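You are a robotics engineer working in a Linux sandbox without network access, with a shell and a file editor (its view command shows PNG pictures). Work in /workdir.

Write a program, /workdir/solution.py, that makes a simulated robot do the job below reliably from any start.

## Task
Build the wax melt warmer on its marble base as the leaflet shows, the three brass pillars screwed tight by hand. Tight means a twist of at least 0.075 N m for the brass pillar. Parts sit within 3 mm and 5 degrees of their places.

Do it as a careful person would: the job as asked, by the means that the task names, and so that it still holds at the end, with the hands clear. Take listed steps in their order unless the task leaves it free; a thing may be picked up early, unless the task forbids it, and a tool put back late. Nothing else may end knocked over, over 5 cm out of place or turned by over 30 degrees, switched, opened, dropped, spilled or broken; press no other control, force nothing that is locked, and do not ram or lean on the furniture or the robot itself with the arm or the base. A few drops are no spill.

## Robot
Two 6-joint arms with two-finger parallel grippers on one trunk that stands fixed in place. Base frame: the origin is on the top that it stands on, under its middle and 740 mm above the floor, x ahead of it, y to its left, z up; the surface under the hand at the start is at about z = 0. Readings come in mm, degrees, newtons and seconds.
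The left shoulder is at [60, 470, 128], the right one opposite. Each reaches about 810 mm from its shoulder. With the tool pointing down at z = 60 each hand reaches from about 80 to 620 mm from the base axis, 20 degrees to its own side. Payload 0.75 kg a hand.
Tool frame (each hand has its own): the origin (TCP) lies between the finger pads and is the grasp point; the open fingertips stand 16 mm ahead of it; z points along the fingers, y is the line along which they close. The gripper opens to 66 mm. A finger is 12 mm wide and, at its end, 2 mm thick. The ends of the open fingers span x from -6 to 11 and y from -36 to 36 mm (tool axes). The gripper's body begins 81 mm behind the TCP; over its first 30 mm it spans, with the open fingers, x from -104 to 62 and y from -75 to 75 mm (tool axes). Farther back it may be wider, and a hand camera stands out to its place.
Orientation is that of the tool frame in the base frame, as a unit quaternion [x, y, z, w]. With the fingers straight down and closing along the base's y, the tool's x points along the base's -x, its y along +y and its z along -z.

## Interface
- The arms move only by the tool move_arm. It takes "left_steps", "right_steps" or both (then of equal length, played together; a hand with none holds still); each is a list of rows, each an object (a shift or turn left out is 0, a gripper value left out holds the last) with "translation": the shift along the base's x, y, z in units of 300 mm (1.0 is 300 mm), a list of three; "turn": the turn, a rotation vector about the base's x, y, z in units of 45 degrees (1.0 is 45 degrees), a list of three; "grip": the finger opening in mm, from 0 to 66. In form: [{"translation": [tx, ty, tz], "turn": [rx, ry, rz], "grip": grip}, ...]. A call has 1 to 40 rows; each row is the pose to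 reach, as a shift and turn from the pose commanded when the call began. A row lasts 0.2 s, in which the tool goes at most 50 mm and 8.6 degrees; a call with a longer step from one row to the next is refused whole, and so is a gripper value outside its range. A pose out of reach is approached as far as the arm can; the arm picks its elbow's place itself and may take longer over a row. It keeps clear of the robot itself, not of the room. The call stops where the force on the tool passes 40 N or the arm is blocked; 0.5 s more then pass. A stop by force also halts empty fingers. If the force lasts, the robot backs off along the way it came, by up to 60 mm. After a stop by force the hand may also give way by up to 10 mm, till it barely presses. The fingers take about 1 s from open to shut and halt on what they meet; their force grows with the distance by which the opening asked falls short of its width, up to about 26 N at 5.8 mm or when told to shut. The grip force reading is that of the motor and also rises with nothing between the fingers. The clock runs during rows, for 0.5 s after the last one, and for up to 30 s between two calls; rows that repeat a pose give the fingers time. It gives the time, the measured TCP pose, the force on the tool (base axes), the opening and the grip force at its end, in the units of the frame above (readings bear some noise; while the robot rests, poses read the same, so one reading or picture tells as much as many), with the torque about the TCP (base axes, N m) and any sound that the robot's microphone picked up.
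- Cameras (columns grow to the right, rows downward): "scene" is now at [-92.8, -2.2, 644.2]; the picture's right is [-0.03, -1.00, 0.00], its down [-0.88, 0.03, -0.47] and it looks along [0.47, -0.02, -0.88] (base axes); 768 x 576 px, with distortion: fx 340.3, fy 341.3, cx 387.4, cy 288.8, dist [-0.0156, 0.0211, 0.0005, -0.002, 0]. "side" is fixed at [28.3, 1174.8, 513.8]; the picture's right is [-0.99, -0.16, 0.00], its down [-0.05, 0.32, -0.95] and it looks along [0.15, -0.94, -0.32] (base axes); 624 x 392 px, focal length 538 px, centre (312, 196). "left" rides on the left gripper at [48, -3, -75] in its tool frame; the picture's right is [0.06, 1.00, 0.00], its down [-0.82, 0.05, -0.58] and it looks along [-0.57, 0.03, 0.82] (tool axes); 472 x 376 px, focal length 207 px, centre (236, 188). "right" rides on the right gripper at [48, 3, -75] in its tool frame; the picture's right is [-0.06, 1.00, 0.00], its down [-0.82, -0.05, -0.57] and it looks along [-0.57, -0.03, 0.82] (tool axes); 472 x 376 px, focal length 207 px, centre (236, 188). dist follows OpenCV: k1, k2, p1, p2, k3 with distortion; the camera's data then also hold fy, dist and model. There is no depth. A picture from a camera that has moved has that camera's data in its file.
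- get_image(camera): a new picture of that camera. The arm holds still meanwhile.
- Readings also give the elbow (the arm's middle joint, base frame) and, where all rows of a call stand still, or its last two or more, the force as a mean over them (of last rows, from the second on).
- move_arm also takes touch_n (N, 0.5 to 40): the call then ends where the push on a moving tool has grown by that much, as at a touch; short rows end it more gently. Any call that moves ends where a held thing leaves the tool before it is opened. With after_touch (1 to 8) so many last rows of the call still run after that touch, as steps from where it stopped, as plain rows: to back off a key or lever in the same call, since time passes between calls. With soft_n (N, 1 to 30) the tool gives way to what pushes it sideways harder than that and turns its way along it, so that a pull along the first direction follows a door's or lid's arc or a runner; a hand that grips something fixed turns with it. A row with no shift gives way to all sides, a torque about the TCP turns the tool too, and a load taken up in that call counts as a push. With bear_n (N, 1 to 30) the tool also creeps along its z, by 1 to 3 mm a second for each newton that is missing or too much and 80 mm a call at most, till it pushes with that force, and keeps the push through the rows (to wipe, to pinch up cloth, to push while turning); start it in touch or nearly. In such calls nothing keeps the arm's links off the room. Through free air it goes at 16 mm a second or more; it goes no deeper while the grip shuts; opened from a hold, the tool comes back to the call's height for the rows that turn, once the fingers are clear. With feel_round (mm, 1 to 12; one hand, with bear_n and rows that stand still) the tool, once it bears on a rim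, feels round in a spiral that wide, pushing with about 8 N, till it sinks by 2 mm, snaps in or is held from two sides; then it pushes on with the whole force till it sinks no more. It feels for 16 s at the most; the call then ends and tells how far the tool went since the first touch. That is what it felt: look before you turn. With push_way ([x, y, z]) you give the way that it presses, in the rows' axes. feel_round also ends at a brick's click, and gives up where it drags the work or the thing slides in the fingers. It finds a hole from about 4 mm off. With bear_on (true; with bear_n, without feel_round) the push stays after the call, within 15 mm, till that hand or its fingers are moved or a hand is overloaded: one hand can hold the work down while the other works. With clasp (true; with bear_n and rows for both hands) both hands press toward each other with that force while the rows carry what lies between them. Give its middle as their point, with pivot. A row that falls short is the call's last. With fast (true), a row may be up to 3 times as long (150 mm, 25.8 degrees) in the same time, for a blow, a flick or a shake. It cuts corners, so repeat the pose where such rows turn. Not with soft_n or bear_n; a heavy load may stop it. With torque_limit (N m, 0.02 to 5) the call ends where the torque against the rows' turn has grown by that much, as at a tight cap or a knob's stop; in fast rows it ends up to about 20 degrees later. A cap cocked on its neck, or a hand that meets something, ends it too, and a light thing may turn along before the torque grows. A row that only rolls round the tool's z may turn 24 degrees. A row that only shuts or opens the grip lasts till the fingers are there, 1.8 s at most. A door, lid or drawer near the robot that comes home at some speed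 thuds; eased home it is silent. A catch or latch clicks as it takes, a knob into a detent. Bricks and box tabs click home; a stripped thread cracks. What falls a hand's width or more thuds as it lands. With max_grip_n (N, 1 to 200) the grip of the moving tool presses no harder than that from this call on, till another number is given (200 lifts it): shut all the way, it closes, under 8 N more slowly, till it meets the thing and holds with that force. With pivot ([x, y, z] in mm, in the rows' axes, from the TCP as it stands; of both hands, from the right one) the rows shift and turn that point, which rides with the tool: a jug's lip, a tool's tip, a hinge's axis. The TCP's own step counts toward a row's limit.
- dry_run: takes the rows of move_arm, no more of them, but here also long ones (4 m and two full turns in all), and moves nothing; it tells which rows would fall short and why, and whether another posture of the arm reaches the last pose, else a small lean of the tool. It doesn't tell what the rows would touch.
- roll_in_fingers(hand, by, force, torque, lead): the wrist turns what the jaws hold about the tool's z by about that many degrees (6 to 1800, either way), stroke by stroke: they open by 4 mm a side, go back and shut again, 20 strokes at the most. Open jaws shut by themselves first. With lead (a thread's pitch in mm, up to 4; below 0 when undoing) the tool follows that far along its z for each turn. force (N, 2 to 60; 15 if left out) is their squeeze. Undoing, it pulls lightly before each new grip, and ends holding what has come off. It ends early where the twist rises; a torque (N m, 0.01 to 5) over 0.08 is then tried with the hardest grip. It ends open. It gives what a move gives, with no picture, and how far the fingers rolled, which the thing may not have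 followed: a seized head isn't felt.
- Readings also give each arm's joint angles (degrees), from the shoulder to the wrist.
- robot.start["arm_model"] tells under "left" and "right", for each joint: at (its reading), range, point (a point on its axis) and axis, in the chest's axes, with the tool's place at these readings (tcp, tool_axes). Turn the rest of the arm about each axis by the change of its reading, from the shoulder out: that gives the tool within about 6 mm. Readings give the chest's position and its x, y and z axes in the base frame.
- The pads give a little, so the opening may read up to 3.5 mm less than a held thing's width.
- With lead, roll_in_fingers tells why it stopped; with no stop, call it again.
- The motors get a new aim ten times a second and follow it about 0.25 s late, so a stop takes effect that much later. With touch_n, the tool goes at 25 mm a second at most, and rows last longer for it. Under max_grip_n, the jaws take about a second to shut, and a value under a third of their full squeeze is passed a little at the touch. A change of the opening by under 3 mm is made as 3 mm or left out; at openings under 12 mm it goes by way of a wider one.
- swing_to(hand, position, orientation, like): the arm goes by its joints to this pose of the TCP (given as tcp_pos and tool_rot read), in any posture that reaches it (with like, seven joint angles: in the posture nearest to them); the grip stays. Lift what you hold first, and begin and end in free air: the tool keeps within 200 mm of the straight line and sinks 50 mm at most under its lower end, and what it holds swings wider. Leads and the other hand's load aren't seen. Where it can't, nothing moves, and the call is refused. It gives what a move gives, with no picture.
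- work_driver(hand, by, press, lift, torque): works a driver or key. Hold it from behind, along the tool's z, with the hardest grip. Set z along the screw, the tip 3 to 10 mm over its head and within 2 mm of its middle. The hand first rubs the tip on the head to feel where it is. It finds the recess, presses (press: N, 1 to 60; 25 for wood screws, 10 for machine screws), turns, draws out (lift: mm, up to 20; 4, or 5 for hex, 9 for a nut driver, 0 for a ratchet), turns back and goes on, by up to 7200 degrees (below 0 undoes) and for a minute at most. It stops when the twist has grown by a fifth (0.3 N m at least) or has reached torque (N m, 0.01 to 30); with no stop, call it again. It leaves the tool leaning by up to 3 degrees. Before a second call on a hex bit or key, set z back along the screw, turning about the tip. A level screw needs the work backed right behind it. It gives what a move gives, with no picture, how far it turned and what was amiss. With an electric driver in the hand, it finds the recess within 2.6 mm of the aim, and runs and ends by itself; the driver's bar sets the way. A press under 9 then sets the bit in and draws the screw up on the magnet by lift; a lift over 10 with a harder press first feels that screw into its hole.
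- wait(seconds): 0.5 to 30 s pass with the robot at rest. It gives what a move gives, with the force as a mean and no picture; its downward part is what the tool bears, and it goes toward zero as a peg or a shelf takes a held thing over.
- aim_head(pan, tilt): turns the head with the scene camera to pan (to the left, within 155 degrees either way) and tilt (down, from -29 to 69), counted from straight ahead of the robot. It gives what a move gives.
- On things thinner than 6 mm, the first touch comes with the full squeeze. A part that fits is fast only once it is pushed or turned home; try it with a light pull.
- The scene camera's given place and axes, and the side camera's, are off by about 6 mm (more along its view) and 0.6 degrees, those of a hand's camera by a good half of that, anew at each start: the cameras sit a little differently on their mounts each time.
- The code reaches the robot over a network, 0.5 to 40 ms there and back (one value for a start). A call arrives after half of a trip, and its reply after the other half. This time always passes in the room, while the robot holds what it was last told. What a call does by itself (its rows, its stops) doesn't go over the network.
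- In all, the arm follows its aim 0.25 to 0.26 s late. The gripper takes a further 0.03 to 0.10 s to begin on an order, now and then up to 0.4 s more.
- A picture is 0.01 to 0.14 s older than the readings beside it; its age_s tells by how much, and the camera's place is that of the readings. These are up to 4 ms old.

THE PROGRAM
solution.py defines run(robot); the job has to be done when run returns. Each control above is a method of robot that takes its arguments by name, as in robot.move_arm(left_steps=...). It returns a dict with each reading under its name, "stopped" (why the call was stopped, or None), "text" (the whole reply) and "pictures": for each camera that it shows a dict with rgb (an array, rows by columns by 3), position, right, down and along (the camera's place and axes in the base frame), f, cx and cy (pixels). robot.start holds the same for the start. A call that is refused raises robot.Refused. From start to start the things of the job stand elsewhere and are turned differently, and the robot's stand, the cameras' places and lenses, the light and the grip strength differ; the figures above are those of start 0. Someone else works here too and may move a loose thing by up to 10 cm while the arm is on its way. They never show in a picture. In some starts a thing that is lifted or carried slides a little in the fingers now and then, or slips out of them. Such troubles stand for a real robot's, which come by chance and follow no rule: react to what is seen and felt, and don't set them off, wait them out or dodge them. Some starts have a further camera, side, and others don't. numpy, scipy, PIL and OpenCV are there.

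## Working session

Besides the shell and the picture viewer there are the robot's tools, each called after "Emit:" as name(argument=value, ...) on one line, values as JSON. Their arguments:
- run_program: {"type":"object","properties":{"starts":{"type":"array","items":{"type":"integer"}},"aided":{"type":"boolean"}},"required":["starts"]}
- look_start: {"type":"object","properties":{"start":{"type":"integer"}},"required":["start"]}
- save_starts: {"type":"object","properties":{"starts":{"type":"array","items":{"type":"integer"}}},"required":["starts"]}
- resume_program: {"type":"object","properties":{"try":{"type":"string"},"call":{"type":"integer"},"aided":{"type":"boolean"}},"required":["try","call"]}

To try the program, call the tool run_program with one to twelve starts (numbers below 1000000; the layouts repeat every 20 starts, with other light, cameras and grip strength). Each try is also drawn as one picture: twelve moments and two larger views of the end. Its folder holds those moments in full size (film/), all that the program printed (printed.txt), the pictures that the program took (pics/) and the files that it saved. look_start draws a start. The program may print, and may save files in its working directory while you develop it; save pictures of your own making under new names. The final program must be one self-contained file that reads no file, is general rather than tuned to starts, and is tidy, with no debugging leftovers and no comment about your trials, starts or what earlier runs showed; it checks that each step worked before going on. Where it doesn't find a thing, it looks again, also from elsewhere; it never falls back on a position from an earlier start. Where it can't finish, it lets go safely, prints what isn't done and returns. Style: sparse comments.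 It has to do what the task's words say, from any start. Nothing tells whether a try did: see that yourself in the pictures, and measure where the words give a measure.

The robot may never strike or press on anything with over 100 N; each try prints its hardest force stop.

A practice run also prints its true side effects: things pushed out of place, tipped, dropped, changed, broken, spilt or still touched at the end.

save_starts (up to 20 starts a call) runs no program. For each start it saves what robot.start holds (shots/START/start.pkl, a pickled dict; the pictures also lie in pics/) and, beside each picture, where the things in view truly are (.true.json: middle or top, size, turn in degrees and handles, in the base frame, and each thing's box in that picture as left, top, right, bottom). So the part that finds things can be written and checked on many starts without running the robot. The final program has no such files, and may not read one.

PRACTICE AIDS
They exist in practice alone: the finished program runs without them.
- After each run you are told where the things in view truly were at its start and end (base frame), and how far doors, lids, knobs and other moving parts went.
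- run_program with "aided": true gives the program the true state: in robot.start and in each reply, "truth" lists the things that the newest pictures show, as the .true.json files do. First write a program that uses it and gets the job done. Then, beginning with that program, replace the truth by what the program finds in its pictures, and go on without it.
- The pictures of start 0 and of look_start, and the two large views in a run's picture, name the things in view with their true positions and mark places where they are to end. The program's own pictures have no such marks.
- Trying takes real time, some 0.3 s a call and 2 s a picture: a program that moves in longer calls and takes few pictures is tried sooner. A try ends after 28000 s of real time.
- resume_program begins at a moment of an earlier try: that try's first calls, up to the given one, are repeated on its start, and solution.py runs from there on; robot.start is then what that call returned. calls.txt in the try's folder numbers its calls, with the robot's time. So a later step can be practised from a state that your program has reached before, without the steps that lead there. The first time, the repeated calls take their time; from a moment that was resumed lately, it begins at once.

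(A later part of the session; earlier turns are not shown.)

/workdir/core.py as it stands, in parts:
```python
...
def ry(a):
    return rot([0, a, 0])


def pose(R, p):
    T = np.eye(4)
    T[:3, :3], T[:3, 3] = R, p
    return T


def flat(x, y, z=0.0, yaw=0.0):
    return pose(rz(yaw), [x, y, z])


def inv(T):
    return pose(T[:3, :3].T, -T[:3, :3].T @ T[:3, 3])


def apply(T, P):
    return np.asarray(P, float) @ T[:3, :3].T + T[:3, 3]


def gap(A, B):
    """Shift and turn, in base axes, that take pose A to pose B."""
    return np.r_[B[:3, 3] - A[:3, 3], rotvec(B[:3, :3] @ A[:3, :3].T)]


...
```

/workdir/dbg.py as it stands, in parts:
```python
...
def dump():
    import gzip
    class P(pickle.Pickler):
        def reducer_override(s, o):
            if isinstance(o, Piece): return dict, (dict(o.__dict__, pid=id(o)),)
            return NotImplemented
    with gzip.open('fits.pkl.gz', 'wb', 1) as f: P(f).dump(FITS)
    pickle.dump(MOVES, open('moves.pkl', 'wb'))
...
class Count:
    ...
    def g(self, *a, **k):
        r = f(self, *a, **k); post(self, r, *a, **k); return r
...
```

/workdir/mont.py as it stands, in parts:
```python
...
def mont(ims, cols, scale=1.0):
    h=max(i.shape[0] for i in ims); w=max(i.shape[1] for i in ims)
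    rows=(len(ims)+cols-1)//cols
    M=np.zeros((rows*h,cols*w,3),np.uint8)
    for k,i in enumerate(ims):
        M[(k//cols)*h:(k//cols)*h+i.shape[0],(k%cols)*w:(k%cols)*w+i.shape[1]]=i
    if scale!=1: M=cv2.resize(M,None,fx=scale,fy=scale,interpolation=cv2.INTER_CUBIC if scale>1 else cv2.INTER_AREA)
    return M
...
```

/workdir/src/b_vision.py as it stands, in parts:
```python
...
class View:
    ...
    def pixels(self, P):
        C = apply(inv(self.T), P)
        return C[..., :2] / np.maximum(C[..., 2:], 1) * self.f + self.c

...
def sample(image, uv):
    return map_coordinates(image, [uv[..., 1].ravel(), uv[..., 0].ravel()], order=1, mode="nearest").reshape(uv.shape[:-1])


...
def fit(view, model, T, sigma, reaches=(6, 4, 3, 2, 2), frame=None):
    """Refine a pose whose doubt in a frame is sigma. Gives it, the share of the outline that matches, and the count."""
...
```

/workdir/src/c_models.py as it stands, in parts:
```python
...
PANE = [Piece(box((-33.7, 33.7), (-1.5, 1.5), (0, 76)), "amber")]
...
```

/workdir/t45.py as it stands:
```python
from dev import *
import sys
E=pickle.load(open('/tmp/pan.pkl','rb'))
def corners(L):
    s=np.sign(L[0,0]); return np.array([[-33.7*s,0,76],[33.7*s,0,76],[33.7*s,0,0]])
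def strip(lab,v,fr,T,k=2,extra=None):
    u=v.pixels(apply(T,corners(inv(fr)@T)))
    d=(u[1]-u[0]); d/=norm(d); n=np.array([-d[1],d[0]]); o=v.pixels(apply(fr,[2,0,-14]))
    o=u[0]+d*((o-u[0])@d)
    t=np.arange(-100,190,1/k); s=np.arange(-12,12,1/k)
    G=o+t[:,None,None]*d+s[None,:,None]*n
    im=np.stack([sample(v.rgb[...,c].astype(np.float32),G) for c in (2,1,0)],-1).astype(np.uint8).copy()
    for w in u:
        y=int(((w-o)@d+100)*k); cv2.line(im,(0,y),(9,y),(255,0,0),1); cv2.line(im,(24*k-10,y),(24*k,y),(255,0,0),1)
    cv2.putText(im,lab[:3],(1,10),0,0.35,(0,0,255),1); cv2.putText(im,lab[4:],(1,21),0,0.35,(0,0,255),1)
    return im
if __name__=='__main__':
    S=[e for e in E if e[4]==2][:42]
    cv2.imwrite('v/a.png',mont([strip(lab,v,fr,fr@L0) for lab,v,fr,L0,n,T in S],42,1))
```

```bash
cd /workdir && python -c "
from t45 import *
print(len(E)); print([(e[0],e[4]) for e in E])
S=[e for e in E if e[0].startswith('736') ]
print(len(S))
cv2.imwrite('v/a.png',mont([strip(lab,v,fr,fr@L0,k=3) for lab,v,fr,L0,n,T in S[:26]],26,1))
"; grep -n "pane" runs/027_start36/log.txt | head -60
```

```text
120
[('521:76', 1), ('521:79', 2), ('521:85', 1), ('521:88', 2), ('521:94', 1), ('521:97', 2), ('525:76', 1), ('525:79', 2), ('525:85', 1), ('525:88', 2), ('525:94', 1), ('525:97', 2), ('528:76', 1), ('528:79', 2), ('528:85', 1), ('528:88', 2), ('528:97', 1), ('528:100', 2), ('532:92', 1), ('532:95', 2), ('532:101', 1), ('532:104', 2), ('532:110', 1), ('532:113', 2), ('536:77', 1), ('536:80', 2), ('536:86', 1), ('536:89', 2), ('536:95', 1), ('536:98', 2), ('720:84', 1), ('720:87', 2), ('720:93', 1), ('720:96', 2), ('720:102', 1), ('720:105', 2), ('720:111', 1), ('720:114', 2), ('721:87', 1), ('721:90', 2), ('721:96', 1), ('721:99', 2), ('721:105', 1), ('721:108', 2), ('722:85',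 1), ('722:88', 2), ('722:94', 1), ('722:97', 2), ('722:103', 1), ('722:106', 2), ('723:88', 1), ('723:91', 2), ('723:97', 1), ('723:100', 2), ('723:106', 1), ('723:109', 2), ('724:87', 1), ('724:90', 2), ('724:96', 1), ('724:99', 2), ('724:105', 1), ('724:108', 2), ('726:91', 1), ('726:94', 2), ('726:100', 1), ('726:103', 2), ('726:109', 1), ('726:112', 2), ('729:85', 1), ('729:88', 2), ('729:94', 1), ('729:97', 2), ('729:103', 1), ('729:106', 2), ('730:86', 1), ('730:89', 2), ('730:95', 1), ('730:98', 2), ('730:104', 1), ('730:107', 2), ('730:110', 3), ('730:113', 4), ('731:94', 1), ('731:97', 2), ('731:103', 1), ('731:106', 2), ('731:112', 1), ('731:115', 2), ('731:121', 1), ('731:124', 2), ('736:86', 1), ('736:89', 2), ('736:92', 3), ('736:95', 4), ('736:98', 5), ('736:101', 6), ('736:104', 7), ('736:107', 8), ('736:110', 9), ('736:113', 10), ('736:116', 11), ('736:119', 12), ('736:137', 18), ('736:155', 24), ('736:173', 30), ('736:191', 36), ('736:209', 42), ('736:227', 48), ('736:245', 54), ('736:263', 60), ('736:281', 66), ('736:299', 72), ('736:317', 78), ('736:335', 84), ('736:344', 1), ('736:347', 2), ('736:353', 1), ('736:356', 2), ('736:362', 1), ('736:365', 2)]
30
155:      fit85 track sight pane stand 0.90 314 [-0.2 -1.2 -0.1 -0.1 -0.1  0.4]
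156: pick t514 c289 f86 l amber pane tilt 8 open 1.9 [ 1.1  0.   0.2 -0.1  0.1 -0.4]
157:      fit86 in_hand refit amber pane 0.92 110 [ 1.6 -0.2  1.3  0.2  0.4  0. ]
158:      fit87 in_hand refit amber pane 0.94 111 [ 0.9 -0.1 -1.   0.2  0.5  0. ]
160:      fit89 in_hand refit amber pane 0.93 111 [-0.2 -0.3 -1.6  0.1 -0.6  0.2]
161:      fit90 in_hand refit amber pane 0.96 114 [ 1.4 -0.3 -3.2  0.2  1.3  0.1]
164:      fit92 in_hand refit amber pane 0.91 109 [-0.3 -0.5 -2.3  0.2 -0.6  0.1]
165:      fit93 in_hand refit amber pane 0.94 108 [-1.3 -0.4 -0.7  0.5 -0.4  0.1]
168:      fit95 in_hand refit amber pane 0.84 101 [ 0.8 -0.3  1.9  0.3  0.2 -0.2]
169:      fit96 in_hand refit amber pane 0.81 96 [ 0.1 -0.2 -1.9  0.3  0.1 -0.1]
173:      fit98 in_hand refit amber pane 0.69 85 [-1.1 -0.2 -1.6 -0.  -1.4 -0.2]
174:      fit99 in_hand refit amber pane 0.75 88 [ 1.1 -0.  -0.3  0.2  0.6 -0.4]
178:      fit101 in_hand refit amber pane 0.84 103 [-0.1  0.  -0.   0.1 -0.4 -0.3]
179:      fit102 in_hand refit amber pane 0.85 99 [-0.8  0.1 -0.2  0.3 -1.4 -0.2]
183:      fit104 in_hand refit amber pane 0.85 104 [-1.3 -0.3 -1.1  0.1 -1.8 -0. ]
184:      fit105 in_hand refit amber pane 0.90 104 [-1.  -0.1  0.   0.2 -1.4  0.1]
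187:      fit107 in_hand refit amber pane 0.85 101 [-1.   0.9  1.8 -0.4 -0.4  0.4]
188:      fit108 in_hand refit amber pane 0.82 98 [-1.5  1.  -1.3 -0.4 -1.   0.4]
192:  TROUBLE t603 c336 f110 the amber pane does not go in 2.3 [350.6 118.1  85. ]
216:      fit110 in_hand refit amber pane 0.84 102 [-0.5  0.2  0.7 -0.4 -0.7 -0.2]
217:      fit111 in_hand refit amber pane 0.87 104 [ 1.9  0.3  0.5 -0.3  1.1 -0.2]
219:      fit113 in_hand refit amber pane 0.87 104 [ 0.5  0.3 -0.5 -0.2 -0.2 -0.1]
220:      fit114 in_hand refit amber pane 0.87 103 [-0.1  0.3 -0.2 -0.1  0.  -0. ]
224:      fit116 in_hand refit amber pane 0.93 111 [ 1.  -0.7 -1.5  0.4  0.6 -0. ]
225:      fit117 in_hand refit amber pane 0.95 108 [ 0.3 -0.7 -0.1  0.7 -0.1  0. ]
228:      fit119 in_hand refit amber pane 0.90 113 [ 2.9 -0.1 -1.4  0.1  2.  -0.3]
229:      fit120 in_hand refit amber pane 0.88 105 [ 2.5 -0.1 -0.9  0.2  2.1 -0.2]
230:  SLID t628 c349 f121 amber pane [ 2.9 -0.1 -1.4  0.1  2.  -0.3]
233:      fit122 in_hand refit amber pane 0.93 116 [-0.6  0.1 -0.1 -0.1 -0.9 -0. ]
234:      fit123 in_hand refit amber pane 0.91 109 [-1.2  0.1  0.1  0.1 -1.1  0. ]
237:      fit125 in_hand refit amber pane 0.94 117 [ 0.1  0.1 -0.  -0.  -0.   0. ]
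238:      fit126 in_hand refit amber pane 0.93 115 [-0.6  0.1 -3.7 -0.  -0.1  0. ]
241:      fit128 in_hand refit amber pane 0.83 105 [ 0.3 -0.2 -0.4  0.2 -0.1 -0.2]
242:      fit129 in_hand refit amber pane 0.82 102 [ 1.2 -0.1 -1.4  0.3  1.2 -0.2]
245:      fit131 in_hand refit amber pane 0.81 104 [ 1.5 -0.1 -1.3  0.   1.2 -0.1]
246:      fit132 in_hand refit amber pane 0.80 100 [ 1.1 -0.1 -1.2  0.2  1.4 -0.1]
249:  TROUBLE t676 c375 f134 the amber pane does not go in 2.3 [345.2 107.6  89.3]
273:      fit134 in_hand refit amber pane 0.55 71 [-0.3 -0.1  0.3 -0.1 -0.3 -0.3]
274:      fit135 in_hand refit amber pane 0.54 68 [-0.8  0.3 -0.9 -0.4 -0.2 -0. ]
276:      fit137 in_hand refit amber pane 0.73 94 [-0.2  0.2  0.2 -0.1 -0.1 -0.2]
277:      fit138 in_hand refit amber pane 0.73 95 [-0.8  0.3 -3.6 -0.2 -0.1 -0.2]
280:      fit140 in_hand refit amber pane 0.73 106 [-0.5 -0.   0.4 -0.  -0.4  0.1]
281:      fit141 in_hand refit amber pane 0.71 89 [-1.1  0.5 -0.  -0.2 -0.9  0.1]
284:      fit143 in_hand refit amber pane 0.76 111 [-0.9  0.   0.   0.  -0.8 -0.1]
285:      fit144 in_hand refit amber pane 0.68 86 [ 1.4  0.2 -1.  -0.   1.4 -0. ]
288:      fit146 in_hand refit amber pane 0.70 90 [ 0.3  0.2 -0.6 -0.1  0.2 -0.1]
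289:      fit147 in_hand refit amber pane 0.71 87 [-1.7  0.3 -0.2 -0.1 -1.7  0.1]
292:      fit149 in_hand refit amber pane 0.58 87 [ 0.2 -0.1 -0.3 -0.   0.   0.1]
293:      fit150 in_hand refit amber pane 0.63 91 [ 1.4  0.  -0.4  0.   1.5  0.1]
296:      fit152 in_hand refit amber pane 0.75 97 [-0.3 -0.2  0.1  0.2 -0.2 -0.1]
297:      fit153 in_hand refit amber pane 0.76 96 [-0.9 -0.1 -1.5  0.3 -0.5 -0.1]
300:      fit155 in_hand refit amber pane 0.74 97 [-0.1 -0.2 -0.2  0.1 -0.1 -0.2]
301:      fit156 in_hand refit amber pane 0.74 93 [-0.6 -0.1 -0.7  0.2 -0.8 -0.1]
304:  TROUBLE t753 c412 f158 the amber pane does not go in 2.3 [357.  128.4  87.7]
328:      fit158 in_hand refit amber pane 0.59 76 [ 0.1 -0.3 -0.1  0.1 -0.   0.5]
329:      fit159 in_hand refit amber pane 0.60 77 [-0.5 -0.3 -4.   0.1 -0.1  0.5]
331:      fit161 in_hand refit amber pane 0.83 104 [-1.3  0.8  0.6 -0.7 -0.8  0.7]
332:      fit162 in_hand refit amber pane 0.81 104 [ 0.   0.9 -4.4 -0.7  0.5  0.6]
335:      fit164 in_hand refit amber pane 0.83 103 [-0.9  0.2  0.6 -0.1 -0.4  0.2]
336:      fit165 in_hand refit amber pane 0.83 103 [-1.3  0.2 -3.4 -0.1 -0.4  0.1]
```

View /workdir/v/a.png

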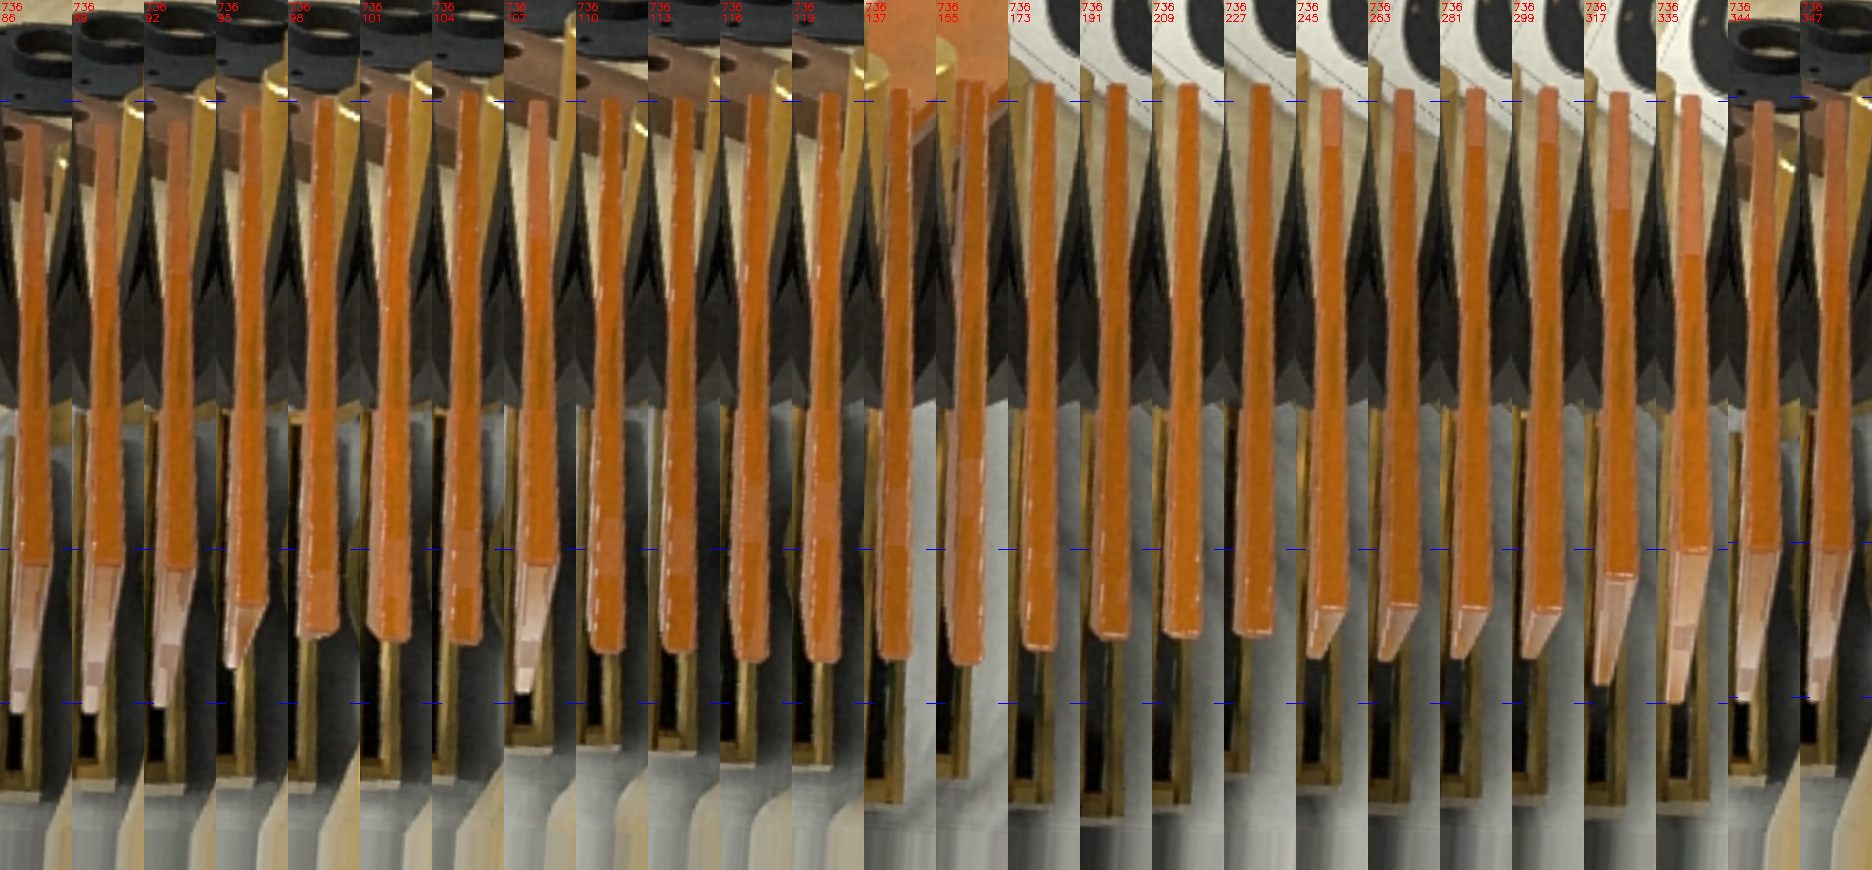

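```bash
cd /workdir && cat > t46.py <<'EOF'
from t45 import *
def pane_slip(view, T, side):
    """The pose, among those slid and turned between the pads, at which a held pane's three visible corners show best."""
    ends = np.array([[side * (x + way * d * scale), y, z] for way in (-1, 1) for x, z, scale in ((-33.7, 76, -2), (33.7, 76, 0.8), (33.7, 0, 1.5))
                     for d in (0.5, 1, 2) for y in (-0.7, 0.7)])
    slips = np.array(np.meshgrid(np.arange(-3, 3.1, 0.5), [0], np.arange(-14, 5, 0.5))).reshape(3, -1).T
    best = (-9, T)
    for pitch in np.arange(-24, 24, 0.5):
        turn = flat(0, 0, 52) @ pose(ry(pitch), [0, 0, 0]) @ flat(0, 0, -52)
        uv = view.pixels(apply(T @ turn, ends + slips[:, None]))
        tint = sample(view.tint("amber"), uv).reshape(-1, 2, 3, 6).mean(3)
        fall = tint[:, 0] - tint[:, 1]
        score = (fall / (abs(fall) + 0.15)).sum(1) - 0.02 * slips[:, 0] ** 2 - 0.0005 * pitch ** 2 - 0.001 * slips[:, 2] ** 2
        i = score.argmax()
        if score[i] > best[0]: best = (score[i], T @ turn @ flat(*slips[i]), slips[i] * [side, 1, 1], pitch * side, fall[i])
    return best
if __name__=='__main__':
    R=[]
    for lab,v,fr,L0,n,T in E:
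        t=time.time(); r=pane_slip(v,fr@L0,np.sign(L0[0,0]))
        print(lab,n,'%.2f'%r[0],r[2][[0,2]],r[3],r[4],'%.2fs'%(time.time()-t) if not R else '')
        R.append(r[1])
    pickle.dump(R,open('/tmp/panr.pkl','wb'))
EOF
python t46.py | column -c 200
```

```text
bash: column: command not found
```

```bash
cd /workdir && python t46.py | paste - - | expand -t 62
```

```text
521:76 1 1.57 [1.5 1. ] 0.0 [0.21 0.08 0.31] 0.27s            521:79 2 1.51 [1.  0.5] 0.0 [0.21 0.07 0.25] 
521:85 1 1.63 [1.5 0.5] 0.0 [0.24 0.07 0.41]                  521:88 2 1.52 [1.5 0.5] 0.5 [0.25 0.07 0.24] 
521:94 1 1.54 [1.  0.5] 0.5 [0.26 0.07 0.24]                  521:97 2 1.56 [1.  0.5] 0.5 [0.25 0.07 0.27] 
525:76 1 1.49 [ 1.  -0.5] 0.5 [0.22 0.06 0.25]                525:79 2 1.50 [ 1.  -0.5] 0.5 [0.23 0.06 0.25] 
525:85 1 1.48 [2.  0.5] 1.0 [0.25 0.07 0.26]                  525:88 2 1.47 [2.  0.5] 1.0 [0.24 0.07 0.26] 
525:94 1 1.42 [1.5 0. ] 0.5 [0.24 0.06 0.19]                  525:97 2 1.40 [1.5 0.5] 0.5 [0.22 0.06 0.2 ] 
528:76 1 1.48 [2. 1.] 0.0 [0.19 0.08 0.27]                    528:79 2 1.34 [2.  0.5] 0.0 [0.11 0.08 0.29] 
528:85 1 1.37 [2.5 0.5] 1.0 [0.21 0.07 0.22]                  528:88 2 1.37 [2.5 0.5] 0.5 [0.2  0.08 0.22] 
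528:97 1 1.42 [2.  0.5] 0.5 [0.21 0.09 0.17]                  528:100 2 1.47 [2.  0.5] 0.5 [0.23 0.09 0.2 ] 
532:92 1 1.53 [0.5 0.5] 0.0 [0.2  0.07 0.27]                  532:95 2 1.64 [0.5 0.5] 0.0 [0.22 0.08 0.38] 
532:101 1 1.69 [0.5 0. ] 0.5 [0.25 0.1  0.31]                 532:104 2 1.60 [1. 1.] 0.0 [0.24 0.08 0.27] 
532:110 1 1.53 [1.  0.5] 0.5 [0.25 0.07 0.23]                 532:113 2 1.60 [1.  0.5] 0.5 [0.4  0.08 0.19] 
536:77 1 1.65 [1. 1.] 0.0 [0.27 0.11 0.22]                    536:80 2 1.64 [1. 1.] 0.0 [0.2  0.13 0.26] 
536:86 1 1.51 [ 2. -3.] 0.0 [0.24 0.07 0.3 ]                  536:89 2 1.41 [ 1.5 -3.5] 0.0 [0.23 0.07 0.18] 
536:95 1 1.70 [2. 2.] 0.0 [0.33 0.13 0.27]                    536:98 2 1.53 [1.5 1. ] 0.0 [0.24 0.11 0.17] 
720:84 1 1.58 [ 2. -5.] 0.0 [0.28 0.09 0.31]                  720:87 2 1.42 [ 1.5 -5.5] 0.5 [0.26 0.08 0.16] 
720:93 1 1.56 [0.5 0. ] -0.0 [0.21 0.07 0.28]                 720:96 2 1.57 [-0.  -0.5] -0.0 [0.23 0.07 0.28] 
720:102 1 1.48 [ 2.5 -6. ] 1.0 [0.26 0.09 0.25]               720:105 2 1.45 [ 2.5 -6. ] 1.0 [0.26 0.1  0.21] 
720:111 1 1.46 [ 2.5 -1.5] 0.5 [0.25 0.09 0.22]               720:114 2 1.46 [ 2.5 -2. ] 0.5 [0.25 0.09 0.21] 
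721:87 1 1.59 [1.  0.5] 0.0 [0.21 0.08 0.33]                  721:90 2 1.40 [1.  0.5] 0.0 [0.21 0.05 0.22] 
721:96 1 1.60 [1.5 1. ] 0.0 [0.23 0.08 0.34]                  721:99 2 1.56 [1.5 1. ] 0.5 [0.23 0.09 0.25] 
721:105 1 1.56 [1.5 0.5] 0.5 [0.27 0.09 0.21]                 721:108 2 1.57 [1.5 0.5] 0.5 [0.26 0.1  0.21] 
722:85 1 1.23 [1.5 0. ] 1.0 [0.21 0.03 0.17]                  722:88 2 1.54 [-0.5  0.5] -3.0 [0.18 0.09 0.25] 
722:94 1 1.17 [-0.  1.] -1.0 [0.12 0.02 0.22]                 722:97 2 1.21 [3. 0.] 5.5 [0.15 0.09 0.17] 
722:103 1 1.17 [2.  4.5] 2.0 [0.08 0.09 0.17]                 722:106 2 1.48 [1.5 0.5] 0.5 [0.17 0.08 0.26] 
723:88 1 1.48 [0.5 1. ] 0.0 [0.19 0.08 0.22]                  723:91 2 1.51 [0.5 1. ] 0.0 [0.19 0.08 0.24] 
723:97 1 1.57 [1.5 1. ] 0.0 [0.22 0.08 0.28]                  723:100 2 1.49 [1.  0.5] 0.5 [0.21 0.09 0.19] 
723:106 1 1.60 [1.  1.5] 0.5 [0.27 0.07 0.28]                 723:109 2 1.54 [0.5 0. ] 0.0 [0.22 0.07 0.25] 
724:87 1 1.55 [1.  0.5] 0.0 [0.2  0.11 0.21]                  724:90 2 1.59 [1.  0.5] 0.0 [0.2  0.1  0.27] 
724:96 1 1.65 [2. 2.] 0.5 [0.3  0.09 0.36]                    724:99 2 1.57 [2. 2.] 1.0 [0.32 0.09 0.22] 
724:105 1 1.52 [1.5 0. ] 0.5 [0.19 0.11 0.21]                 724:108 2 1.53 [1.5 0. ] 0.5 [0.2  0.1  0.22] 
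726:91 1 1.65 [1.  0.5] 0.0 [0.21 0.08 0.44]                  726:94 2 1.57 [1.  0.5] -0.5 [0.21 0.08 0.28] 
726:100 1 1.55 [1. 1.] 0.0 [0.26 0.08 0.21]                   726:103 2 1.50 [1. 1.] 0.0 [0.23 0.08 0.21] 
726:109 1 1.59 [1. 1.] 0.0 [0.26 0.08 0.28]                   726:112 2 1.52 [1.  1.5] 0.5 [0.25 0.07 0.22] 
729:85 1 1.66 [0.5 0.5] 0.0 [0.23 0.11 0.27]                  729:88 2 1.66 [0.5 0.5] 0.0 [0.26 0.11 0.24] 
729:94 1 1.40 [ 0.5 -1. ] 6.5 [0.23 0.05 0.19]                729:97 2 1.62 [1.  1.5] 1.0 [0.24 0.09 0.28] 
729:103 1 1.55 [0.5 0. ] 0.5 [0.26 0.06 0.24]                 729:106 2 1.53 [1. 0.] 0.5 [0.27 0.06 0.25] 
730:86 1 1.64 [1.5 0.5] 0.0 [0.2  0.15 0.23]                  730:89 2 1.64 [1.5 1. ] 0.0 [0.24 0.14 0.22] 
730:95 1 1.71 [2.  1.5] 0.5 [0.26 0.16 0.28]                  730:98 2 1.67 [2. 2.] 0.5 [0.3  0.15 0.22] 
730:104 1 1.65 [1.5 0.5] 0.5 [0.21 0.15 0.24]                 730:107 2 1.73 [2. 2.] 0.5 [0.27 0.13 0.36] 
730:110 3 1.60 [2.  1.5] 0.5 [0.28 0.12 0.22]                 730:113 4 1.55 [2. 2.] 0.0 [0.27 0.11 0.2 ] 
731:94 1 1.64 [1.  0.5] 0.0 [0.26 0.11 0.23]                  731:97 2 1.50 [1.  0.5] 0.0 [0.26 0.06 0.22] 
731:103 1 1.47 [ 1. -1.] 3.5 [0.15 0.07 0.31]                 731:106 2 1.48 [0.5 0. ] 1.5 [0.15 0.06 0.34] 
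731:112 1 1.36 [2.  4.5] 2.5 [0.26 0.11 0.11]                 731:115 2 1.54 [1.5 0.5] 1.0 [0.3  0.09 0.17] 
731:121 1 1.55 [2.  0.5] 1.0 [0.26 0.12 0.19]                 731:124 2 1.54 [2.  0.5] 0.5 [0.26 0.11 0.2 ] 
736:86 1 1.68 [ 1.  -2.5] -0.5 [0.27 0.12 0.25]               736:89 2 1.55 [1.5 1. ] 0.0 [0.18 0.11 0.26] 
736:92 3 1.60 [ 0.5 -3. ] 0.5 [0.15 0.13 0.28]                736:95 4 1.64 [1. 2.] 7.0 [0.18 0.17 0.23] 
736:98 5 2.00 [ 0.5 -2. ] 12.0 [0.34 0.39 0.3 ]               736:101 6 1.88 [1. 0.] 12.0 [0.25 0.35 0.28] 
736:104 7 1.93 [1. 1.] 12.0 [0.28 0.39 0.28]                  736:107 8 1.60 [ 0.  -0.5] 2.0 [0.14 0.16 0.23] 
736:110 9 1.82 [2. 0.] 10.5 [0.2  0.31 0.37]                  736:113 10 1.73 [ 2.  -0.5] 11.0 [0.13 0.39 0.33] 
736:116 11 1.65 [2.5 1. ] 11.0 [0.16 0.35 0.25]               736:119 12 1.70 [2.5 1.5] 10.5 [0.16 0.33 0.33] 
736:137 18 1.75 [2.5 1.5] 10.5 [0.11 0.43 0.5 ]               736:155 24 1.59 [3.  3.5] 10.5 [0.08 0.37 0.49] 
736:173 30 1.87 [1.5 1.5] 11.5 [0.26 0.33 0.3 ]               736:191 36 1.98 [0.5 0.5] 12.0 [0.28 0.36 0.34] 
736:209 42 2.02 [0.5 0.5] 12.0 [0.28 0.41 0.36]               736:227 48 1.99 [0.5 0.5] 12.0 [0.27 0.33 0.43] 
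736:245 54 1.77 [0.5 0.5] 8.0 [0.27 0.16 0.28]                736:263 60 1.77 [0.5 0.5] 7.5 [0.28 0.15 0.28] 
736:281 66 1.76 [0.5 0.5] 8.0 [0.26 0.15 0.29]                736:299 72 1.81 [0.5 0.5] 8.5 [0.28 0.17 0.31] 
736:317 78 1.75 [0.5 1. ] 3.5 [0.25 0.14 0.28]                736:335 84 1.69 [0.5 1. ] 0.5 [0.24 0.12 0.27] 
736:344 1 1.68 [1.  0.5] 0.0 [0.25 0.13 0.23]                 736:347 2 1.62 [1. 1.] 0.5 [0.24 0.13 0.19] 
736:353 1 1.57 [1.  0.5] 0.5 [0.24 0.1  0.21]                 736:356 2 1.59 [1.5 1. ] 0.0 [0.24 0.07 0.33] 
736:362 1 1.63 [ 1. -2.] 0.5 [0.24 0.11 0.25]                 736:365 2 1.64 [ 1.5 -1.5] 0.0 [0.24 0.12 0.26] 
```

```bash
cd /workdir && cat > t47.py <<'EOF'
from t45 import *
R=pickle.load(open('/tmp/panr.pkl','rb'))
S=[(e,r) for e,r in zip(E,R) if e[0][:3] in('722','729','731','721','720')]
cv2.imwrite('v/a.png',mont([strip(e[0],e[1],e[2],r,k=3) for e,r in S][4:30],26,1))
for e,r in list(zip(E,R))[::5]:
    s=np.sign(e[3][0,0]); v=e[1]
    P=np.array([[-31*s,0,76],[25*s,0,76],[32*s,0,76],[33.7*s,0,70],[33.7*s,0,50],[33.7*s,0,10]])
    u=v.pixels(apply(r,P)); print(e[0],[tuple(int(sample(v.rgb[...,c].astype(np.float32),w[None])[0]) for c in range(3)) for w in u], sample(v.tint('amber'),u))
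EOF
python t47.py
```

```text
521:76 [(158, 100, 75), (132, 73, 13), (130, 71, 12), (132, 93, 59), (133, 108, 95), (128, 104, 92)] [0.82 0.71 0.73 0.65 0.63 0.62]
521:97 [(141, 90, 66), (131, 71, 12), (128, 70, 11), (137, 93, 55), (132, 96, 70), (132, 105, 90)] [0.79 0.74 0.73 0.67 0.64 0.63]
525:94 [(180, 107, 70), (173, 91, 14), (172, 90, 13), (180, 114, 65), (171, 115, 84), (179, 138, 115)] [0.87 0.81 0.81 0.76 0.76 0.69]
528:88 [(139, 86, 53), (132, 72, 9), (132, 73, 9), (128, 92, 61), (126, 99, 81), (138, 124, 111)] [0.79 0.71 0.7  0.63 0.62 0.54]
532:101 [(155, 94, 56), (152, 83, 15), (146, 79, 11), (146, 105, 66), (149, 117, 85), (149, 129, 114)] [0.81 0.75 0.74 0.63 0.6  0.58]
536:80 [(159, 98, 61), (170, 89, 11), (168, 89, 11), (167, 117, 74), (182, 143, 98), (209, 184, 157)] [0.79 0.79 0.78 0.68 0.58 0.57]
720:84 [(146, 80, 38), (148, 78, 10), (145, 78, 12), (143, 97, 62), (144, 101, 70), (165, 139, 123)] [0.87 0.78 0.76 0.7  0.68 0.61]
720:105 [(144, 82, 44), (140, 73, 9), (139, 73, 8), (129, 87, 61), (141, 98, 66), (150, 122, 105)] [0.84 0.78 0.76 0.71 0.68 0.62]
721:96 [(141, 86, 57), (140, 74, 11), (137, 72, 11), (136, 91, 55), (140, 104, 73), (139, 112, 97)] [0.81 0.77 0.77 0.69 0.63 0.62]
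722:88 [(182, 114, 79), (176, 91, 14), (207, 98, 13), (136, 66, 17), (159, 105, 65), (149, 107, 85)] [0.82 0.82 0.96 0.93 0.73 0.71]
723:88 [(193, 122, 83), (166, 90, 15), (165, 89, 16), (172, 116, 67), (163, 118, 89), (173, 134, 105)] [0.82 0.77 0.77 0.69 0.69 0.64]
723:109 [(194, 120, 79), (178, 95, 16), (177, 94, 16), (181, 119, 64), (185, 135, 95), (198, 164, 141)] [0.83 0.8  0.8  0.71 0.67 0.63]
724:105 [(177, 115, 76), (167, 94, 16), (165, 94, 15), (176, 133, 83), (180, 144, 103), (173, 138, 111)] [0.77 0.72 0.7  0.59 0.59 0.63]
726:103 [(146, 96, 71), (139, 78, 14), (138, 77, 14), (146, 106, 70), (141, 111, 92), (161, 129, 94)] [0.76 0.71 0.71 0.62 0.63 0.56]
729:94 [(168, 111, 83), (170, 92, 15), (171, 114, 65), (164, 117, 78), (156, 116, 90), (174, 135, 106)] [0.78 0.77 0.7  0.66 0.68 0.64]
730:89 [(156, 98, 62), (149, 82, 12), (149, 82, 11), (146, 117, 93), (154, 127, 103), (142, 109, 72)] [0.79 0.73 0.71 0.61 0.58 0.57]
730:110 [(151, 98, 62), (160, 88, 14), (155, 87, 13), (155, 119, 92), (165, 138, 115), (190, 157, 113)] [0.75 0.74 0.7  0.64 0.58 0.55]
731:106 [(145, 107, 87), (135, 74, 13), (141, 79, 36), (131, 77, 38), (136, 83, 49), (129, 89, 71)] [0.68 0.73 0.83 0.78 0.76 0.73]
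736:86 [(143, 89, 57), (153, 83, 10), (152, 82, 10), (157, 113, 75), (172, 148, 122), (184, 164, 143)] [0.77 0.74 0.75 0.65 0.56 0.56]
736:101 [(164, 90, 17), (180, 98, 22), (180, 99, 21), (123, 90, 40), (194, 158, 106), (76, 56, 30)] [0.77 0.79 0.78 0.5  0.53 0.49]
736:116 [(155, 85, 15), (163, 90, 18), (171, 102, 43), (142, 93, 53), (151, 100, 54), (158, 114, 79)] [0.74 0.76 0.76 0.69 0.68 0.66]
736:191 [(164, 84, 12), (159, 90, 15), (154, 85, 12), (127, 92, 60), (122, 91, 63), (68, 53, 37)] [0.82 0.71 0.71 0.61 0.6  0.52]
736:281 [(176, 104, 57), (166, 91, 14), (167, 93, 14), (158, 121, 93), (159, 119, 80), (109, 86, 68)] [0.83 0.74 0.72 0.63 0.62 0.58]
736:347 [(152, 99, 65), (156, 83, 10), (158, 87, 11), (154, 110, 76), (182, 153, 128), (161, 129, 102)] [0.74 0.75 0.72 0.66 0.6  0.6 ]
```

View /workdir/v/a.png

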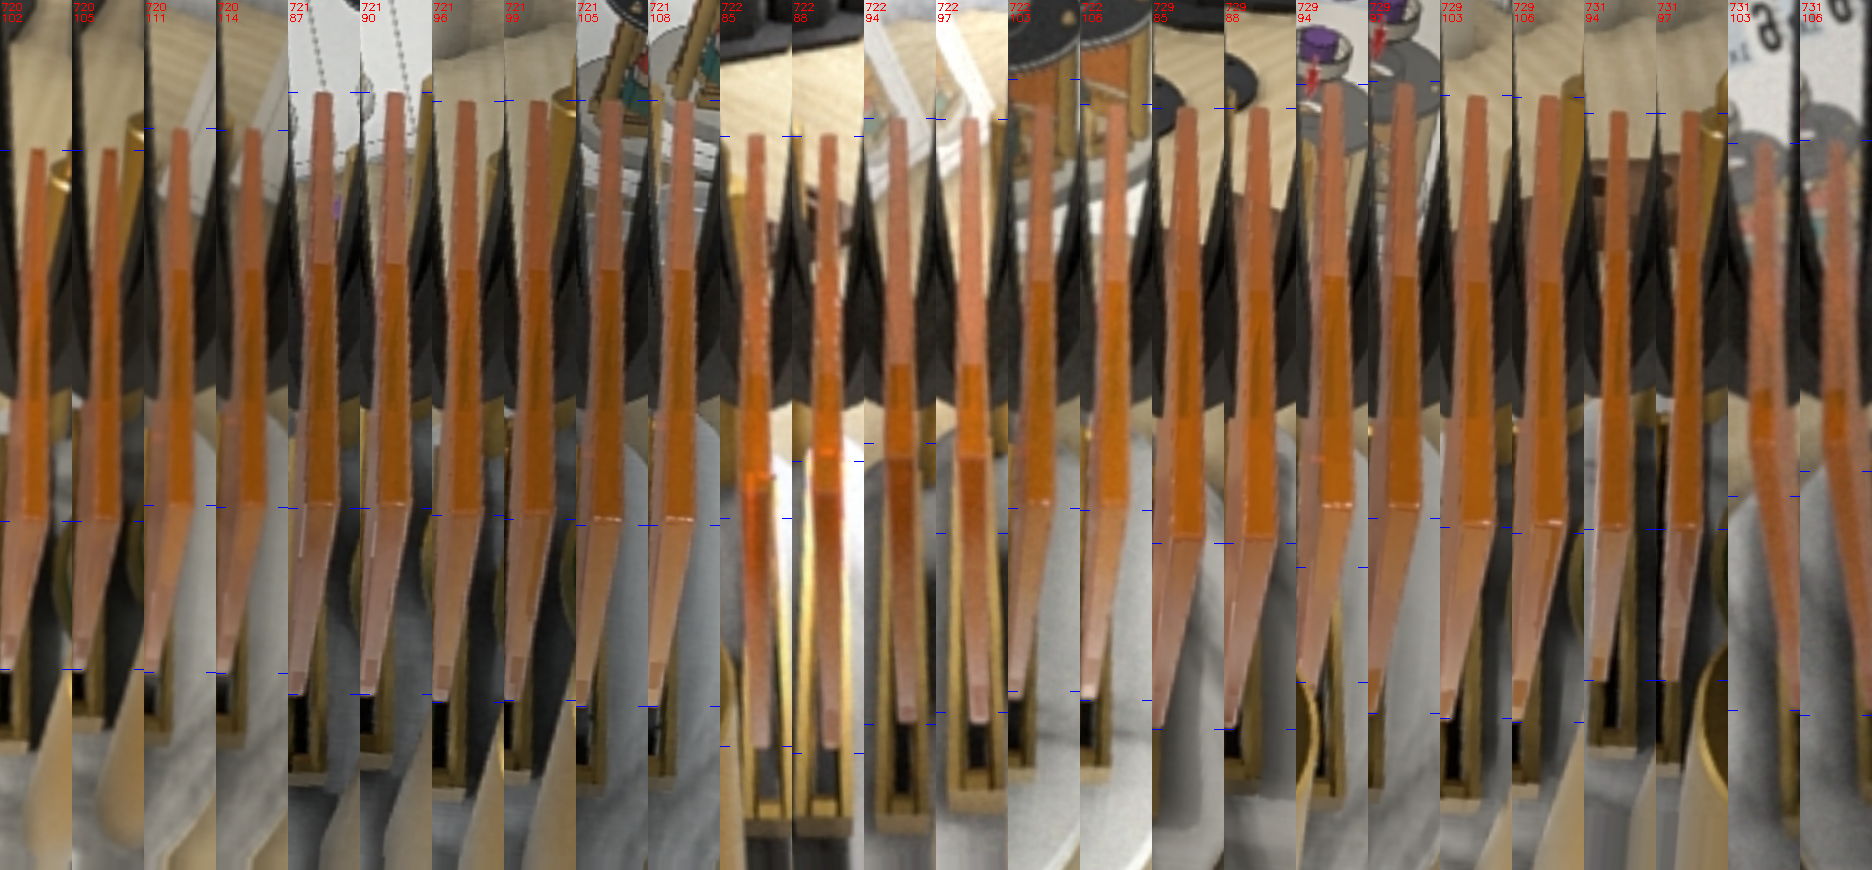

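```bash
cd /workdir && cat > t46.py <<'EOF'
from t45 import *
import sys
def pane_slip(view, T, side, pressed):
    """The pose, among those slid and turned between the pads, at which a held pane's three visible corners show best."""
    corners = np.array([[side * (x + d * step), y, z] for x, z, step in ((-33.7, 76, -1.5), (33.7, 76, 0.6), (33.7, 0, 1.2))
                        for d in (-3, -1.5, -0.6, 0.6, 1.5, 3) for y in (-3.5, -0.6, 0.6, 3.5)])
    shifts = np.array([[x, 0, z] for x in np.arange(-2, 2.1, 0.5) for z in np.arange(-12, 6, 0.5)])
    best = (-9, T)
    for pitch in np.arange(-20, 20, 0.5):
        turned = T @ flat(0, 0, 52) @ pose(ry(pitch), 0) @ flat(0, 0, -52)
        uv = view.pixels(apply(turned, corners + shifts[:, None])).reshape(-1, 3, 2, 3, 4, 2)
        amber, brass = (-np.diff(sample(view.tint(name), uv).mean(3), axis=2)[:, :, 0] for name in ("amber", "brass"))
        fall = amber @ [-0.25, 0.5, 0.5, -0.25]
        fall[:, 1] = np.maximum(fall[:, 1], brass[:, 1, 1:3].mean(1) * 0.3)
        score = (fall / (abs(fall) + 0.15)).sum(1) - 0.03 * shifts[:, 0] ** 2 - (0.005 if pressed else 0.04) * abs(pitch) - 0.008 * abs(shifts[:, 2])
        i = score.argmax()
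        if score[i] > best[0]: best = (score[i], turned @ flat(*shifts[i]), fall[i])
    return best
if __name__=='__main__':
    R=[]
    for lab,v,fr,L0,n,T in E:
        if n==1: L=L0
        s=np.sign(L0[0,0])
        t=time.time(); r=pane_slip(v,fr@L,s,n>2)
        T=fit(v,PANE,r[1],[0.1,0.5,0.1,0.4,0.1,0.4],(5,3,2,2),fr)[0]
        L=inv(fr)@T; g=gap(flat(0,0,52),inv(L0)@L@flat(0,0,52))*[s,s,1,s,s,1]
        print(lab,n,'%.2f'%r[0],g.round(1),'%.2fs'%(time.time()-t) if not R else '')
        R.append(T)
    pickle.dump(R,open('/tmp/panr.pkl','wb'))
EOF
python t46.py | paste - - | expand -t 62
```

```text
521:76 1 1.61 [ 0.5 -0.1  0.   0.4 -0.5  0.2] 0.48s           521:79 2 1.62 [ 0.5 -0.  -0.   0.7 -0.5  0.2] 
521:85 1 1.69 [ 1.  -0.1  0.5  0.4 -0.   0.2]                 521:88 2 1.58 [ 1.  -0.2  0.5  0.   0.  -0. ] 
521:94 1 1.57 [ 0.5  0.2  0.5  0.4 -0.   0.3]                 521:97 2 1.67 [ 0.5  0.2  0.5  0.5 -0.   0.4] 
525:76 1 1.54 [ 0.5  0.3 -0.5  0.2 -0.  -0.1]                 525:79 2 1.59 [ 0.5  0.3 -0.5  0.  -0.   0. ] 
525:85 1 1.53 [ 1.5 -0.  -0.  -0.1  0.  -0. ]                 525:88 2 1.61 [ 2.   0.1  0.5 -0.2  0.  -0.2] 
525:94 1 1.50 [ 1.   0.  -0.   0.3 -0.   0.2]                 525:97 2 1.53 [ 1.5  0.   0.5  0.3 -0.   0.2] 
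528:76 1 1.46 [ 1.5 -0.   1.   0.2  0.   0.3]                 528:79 2 1.64 [ 2.  -0.   1.   0.3 -0.5  0.7] 
528:85 1 1.47 [ 1.5 -0.1 -0.   0.6  0.5  0.1]                 528:88 2 1.56 [2.  0.1 0.5 1.  0.5 0.1] 
528:97 1 1.42 [ 1.   0.   0.   0.1 -0.  -0.1]                 528:100 2 1.57 [ 1.5  0.1  0.   0.3 -0.   0.1] 
532:92 1 1.61 [ 0.  -0.4  0.5  0.4 -0.5  0.2]                 532:95 2 1.75 [ 0.  -0.5  0.5  0.4 -0.5  0.3] 
532:101 1 1.69 [ 1.  -0.3  0.5  0.4  0.   0.2]                532:104 2 1.63 [ 0.5 -0.2  0.5  0.7  0.   0.3] 
532:110 1 1.66 [ 0.5 -0.1  0.5  0.1 -0.   0.2]                532:113 2 1.68 [ 0.5 -0.   0.5  0.3 -0.   0.3] 
536:77 1 1.62 [ 0.5  0.1  1.   0.4 -0.  -0.1]                 536:80 2 1.64 [ 1.   0.   1.   0.6 -0.   0.1] 
536:86 1 1.66 [ 1.  -0.2 -3.5  0.3 -0.5  0.3]                 536:89 2 1.65 [ 1.  -0.  -3.5  0.7 -0.5  0.5] 
536:95 1 1.71 [ 1.  -0.   1.5  0.2  0.   0.3]                 536:98 2 1.58 [ 1.5 -0.1  1.5  0.2 -0.5  0.4] 
720:84 1 1.57 [ 1.   0.  -5.5  0.3 -0.  -0.1]                 720:87 2 1.53 [ 1.5  0.1 -5.   0.5 -0.  -0.2] 
720:93 1 1.55 [ 0.5  0.1 -0.  -0.   0.   0.1]                 720:96 2 1.57 [ 0.5  0.1 -0.  -0.   0.   0.1] 
720:102 1 1.44 [ 2.   0.  -6.5  0.3 -0.   0.1]                720:105 2 1.57 [ 2.   0.  -6.   0.4  0.5 -0.1] 
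720:111 1 1.45 [ 2.  -0.  -2.   0.2 -0.   0.2]                720:114 2 1.56 [ 2.5  0.  -1.5  0.3 -0.   0.2] 
721:87 1 1.62 [ 0.5  0.   0.   0.5 -0.5  0.3]                 721:90 2 1.61 [ 1.   0.2  0.5  0.8 -0.5  0.3] 
721:96 1 1.62 [ 0.5 -0.   0.   0.3 -0.   0.2]                 721:99 2 1.57 [ 1.  -0.   0.5  0.1  0.  -0. ] 
721:105 1 1.50 [ 1.   0.4  0.5  0.3 -0.   0.4]                721:108 2 1.63 [ 1.   0.4  0.5  0.4 -0.   0.4] 
722:85 1 1.33 [ 0.5  0.1  0.5 -0.3 -1.   0.1]                 722:88 2 1.46 [-0.5  0.1  0.5 -0.2 -3.   0.1] 
722:94 1 1.26 [-0.   0.   0.5 -0.4 -0.5 -0.3]                 722:97 2 1.41 [-0.  -0.   0.5 -0.3 -0.5 -0.5] 
722:103 1 1.19 [ 0.5  0.2 -0.   0.2 -0.   0.3]                722:106 2 1.53 [ 1.   0.2  0.5  0.3 -0.   0.4] 
723:88 1 1.47 [ 0.5 -0.1  0.5  0.5  0.   0.6]                 723:91 2 1.56 [ 0.5 -0.1  0.5  0.6 -0.   0.8] 
723:97 1 1.57 [ 0.5  0.   0.5  0.3  0.  -0. ]                 723:100 2 1.49 [ 0.5  0.2  0.5  0.7  0.  -0.1] 
723:106 1 1.54 [1.  0.4 1.5 0.2 0.  0. ]                      723:109 2 1.55 [1.  0.4 1.  0.4 0.  0.1] 
724:87 1 1.57 [ 0.5 -0.1  0.   0.8 -0.5  0.1]                 724:90 2 1.65 [ 1.  -0.2  0.5  0.7 -0.5  0.3] 
724:96 1 1.64 [ 2.  -0.2  2.   0.2 -0.  -0. ]                 724:99 2 1.63 [ 2.  -0.2  2.5 -0.1 -0.  -0.4] 
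724:105 1 1.64 [ 1.  -0.1  0.  -0.  -0.   0.1]                724:108 2 1.61 [ 1.5 -0.   0.5  0.1 -0.   0.2] 
726:91 1 1.69 [ 0.5  0.2  0.5  0.4 -0.5  0.2]                 726:94 2 1.69 [ 0.5  0.3  0.5  0.5 -0.5  0.2] 
726:100 1 1.62 [ 0.5 -0.   1.   0.3 -0.5 -0. ]                726:103 2 1.61 [ 0.5  0.   1.   0.5 -0.5  0.1] 
726:109 1 1.64 [ 0.5  0.1  1.   0.4 -0.5 -0.1]                726:112 2 1.66 [ 0.5  0.1  1.   0.6 -0.5 -0.2] 
729:85 1 1.64 [ 0.5  0.1  0.5 -0.3  0.  -0.2]                 729:88 2 1.65 [ 0.5  0.2  1.  -0.2 -0.5 -0.3] 
729:94 1 1.44 [-1.   0.1  0.   0.6  1.   0.1]                 729:97 2 1.57 [ 0.   0.3  1.   0.6 -0.   0.1] 
729:103 1 1.64 [ 0.  -0.2 -0.   0.4 -0.   0.2]                729:106 2 1.66 [ 0.  -0.2 -0.   0.4 -0.   0.1] 
730:86 1 1.60 [1.5 0.2 0.5 0.3 0.  0.5]                       730:89 2 1.66 [ 1.5 -0.   1.  -0.  -0.5  0.6] 
730:95 1 1.70 [2.  0.2 2.  0.2 0.5 0.3]                       730:98 2 1.76 [2.  0.3 2.  0.2 0.5 0.3] 
730:104 1 1.67 [1.5 0.3 0.5 0.2 0.5 0. ]                      730:107 2 1.77 [1.5 0.2 1.5 0.1 0.5 0.1] 
730:110 3 1.74 [ 2.1  0.3  2.   0.2  0.  -0. ]                730:113 4 1.69 [ 2.1  0.4  2.   0.4 -0.5 -0. ] 
731:94 1 1.63 [ 1.   0.1  0.5 -0.1 -0.   0.3]                 731:97 2 1.57 [ 1.   0.   1.  -0.3 -0.   0.1] 
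731:103 1 1.46 [-0.  -0.3 -0.5 -0.6  1.  -0.3]                731:106 2 1.47 [ 0.5 -0.4 -0.5 -0.8  1.5 -0.2] 
731:112 1 1.21 [ 1.5  0.3 -1.5  0.1  0.   0.4]                731:115 2 1.68 [1.5 0.4 1.  0.  0.  0.5] 
731:121 1 1.47 [ 1.5  0.1 -0.   0.4  1.   0.1]                731:124 2 1.61 [2.  0.4 0.5 1.  1.  0.1] 
736:86 1 1.60 [ 0.5 -0.1 -3.   0.2 -0.5 -0.1]                 736:89 2 1.50 [ 1.6  0.2  1.   0.2  0.5 -0.3] 
736:92 3 1.61 [ 1.6  0.4 -0.   0.6  0.5 -0.4]                 736:95 4 1.64 [ 1.3  0.5  1.5  0.9  7.  -0.6] 
736:98 5 1.83 [ 0.1  0.5 -1.8  1.2 12.  -0.8]                 736:101 6 1.87 [ 0.2  0.3 -1.3  1.3 12.5 -0.6] 
736:104 7 1.85 [ 0.4  0.4 -0.3  1.3 14.  -0.6]                736:107 8 1.47 [ 0.4  0.   0.2  0.7  2.  -0.4] 
736:110 9 1.74 [ 2.4  0.1 -0.2  0.4 10.5 -0.2]                736:113 10 1.79 [ 2.3 -0.  -0.7  0.3 10.5 -0.1] 
736:116 11 1.80 [ 3.1  0.3  1.2  0.8 10.5 -0.1]               736:119 12 1.80 [ 3.   0.3  0.7  0.9 10.5  0. ] 
736:137 18 1.72 [ 3.5  0.3  3.2  0.3 10.5  0.5]               736:155 24 1.72 [ 4.1  0.3  6.6  0.7 10.5  1.2] 
736:173 30 1.41 [ 2.1 -0.   1.4  0.2 11.5  0.5]               736:191 36 1.93 [ 0.9 -0.   0.6  0.3 12.   0.2] 
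736:209 42 1.96 [ 0.9  0.   0.6  0.4 12.   0.1]               736:227 48 2.01 [ 0.9  0.2  0.6  0.7 12.   0. ] 
736:245 54 1.66 [ 0.9  0.1  0.6  0.4  8.5 -0.2]               736:263 60 1.81 [ 0.9  0.2  0.6  0.6  7.5 -0.2] 
736:281 66 1.78 [ 0.9  0.1  0.6  0.5  8.  -0.2]               736:299 72 1.86 [ 0.9  0.2  0.6  0.8  8.  -0.1] 
736:317 78 1.67 [ 0.4  0.   0.6  0.5  3.  -0. ]               736:335 84 1.64 [ 0.4 -0.1  1.6  0.2 -0.   0. ] 
736:344 1 1.64 [ 1.   0.1  0.5  0.4  0.  -0. ]                736:347 2 1.70 [ 1.5  0.3  1.5  0.8  0.  -0. ] 
736:353 1 1.64 [ 1.  -0.1  0.5  0.3 -0.5  0.1]                736:356 2 1.73 [ 1.  -0.1  0.5  0.3 -0.5  0.2] 
736:362 1 1.59 [ 1.  -0.  -1.5 -0.1 -0.5  0.2]                736:365 2 1.68 [ 1.  -0.  -1.5  0.  -0.5  0.4] 
```

```bash
cd /workdir && cat > t47.py <<'EOF'
from t45 import *
R=pickle.load(open('/tmp/panr.pkl','rb'))
want='736:86 736:89 736:92 736:95 736:98 736:107 736:116 736:137 736:155 736:173 722:88 731:112 731:106 724:99 720:102 729:94'.split()
S=[(e,r) for e,r in zip(E,R) if e[0] in want]
cv2.imwrite('v/a.png',mont([strip(e[0],e[1],e[2],r,k=4) for e,r in S],26,1))
EOF
python t47.py
```

```text
(no output)
```

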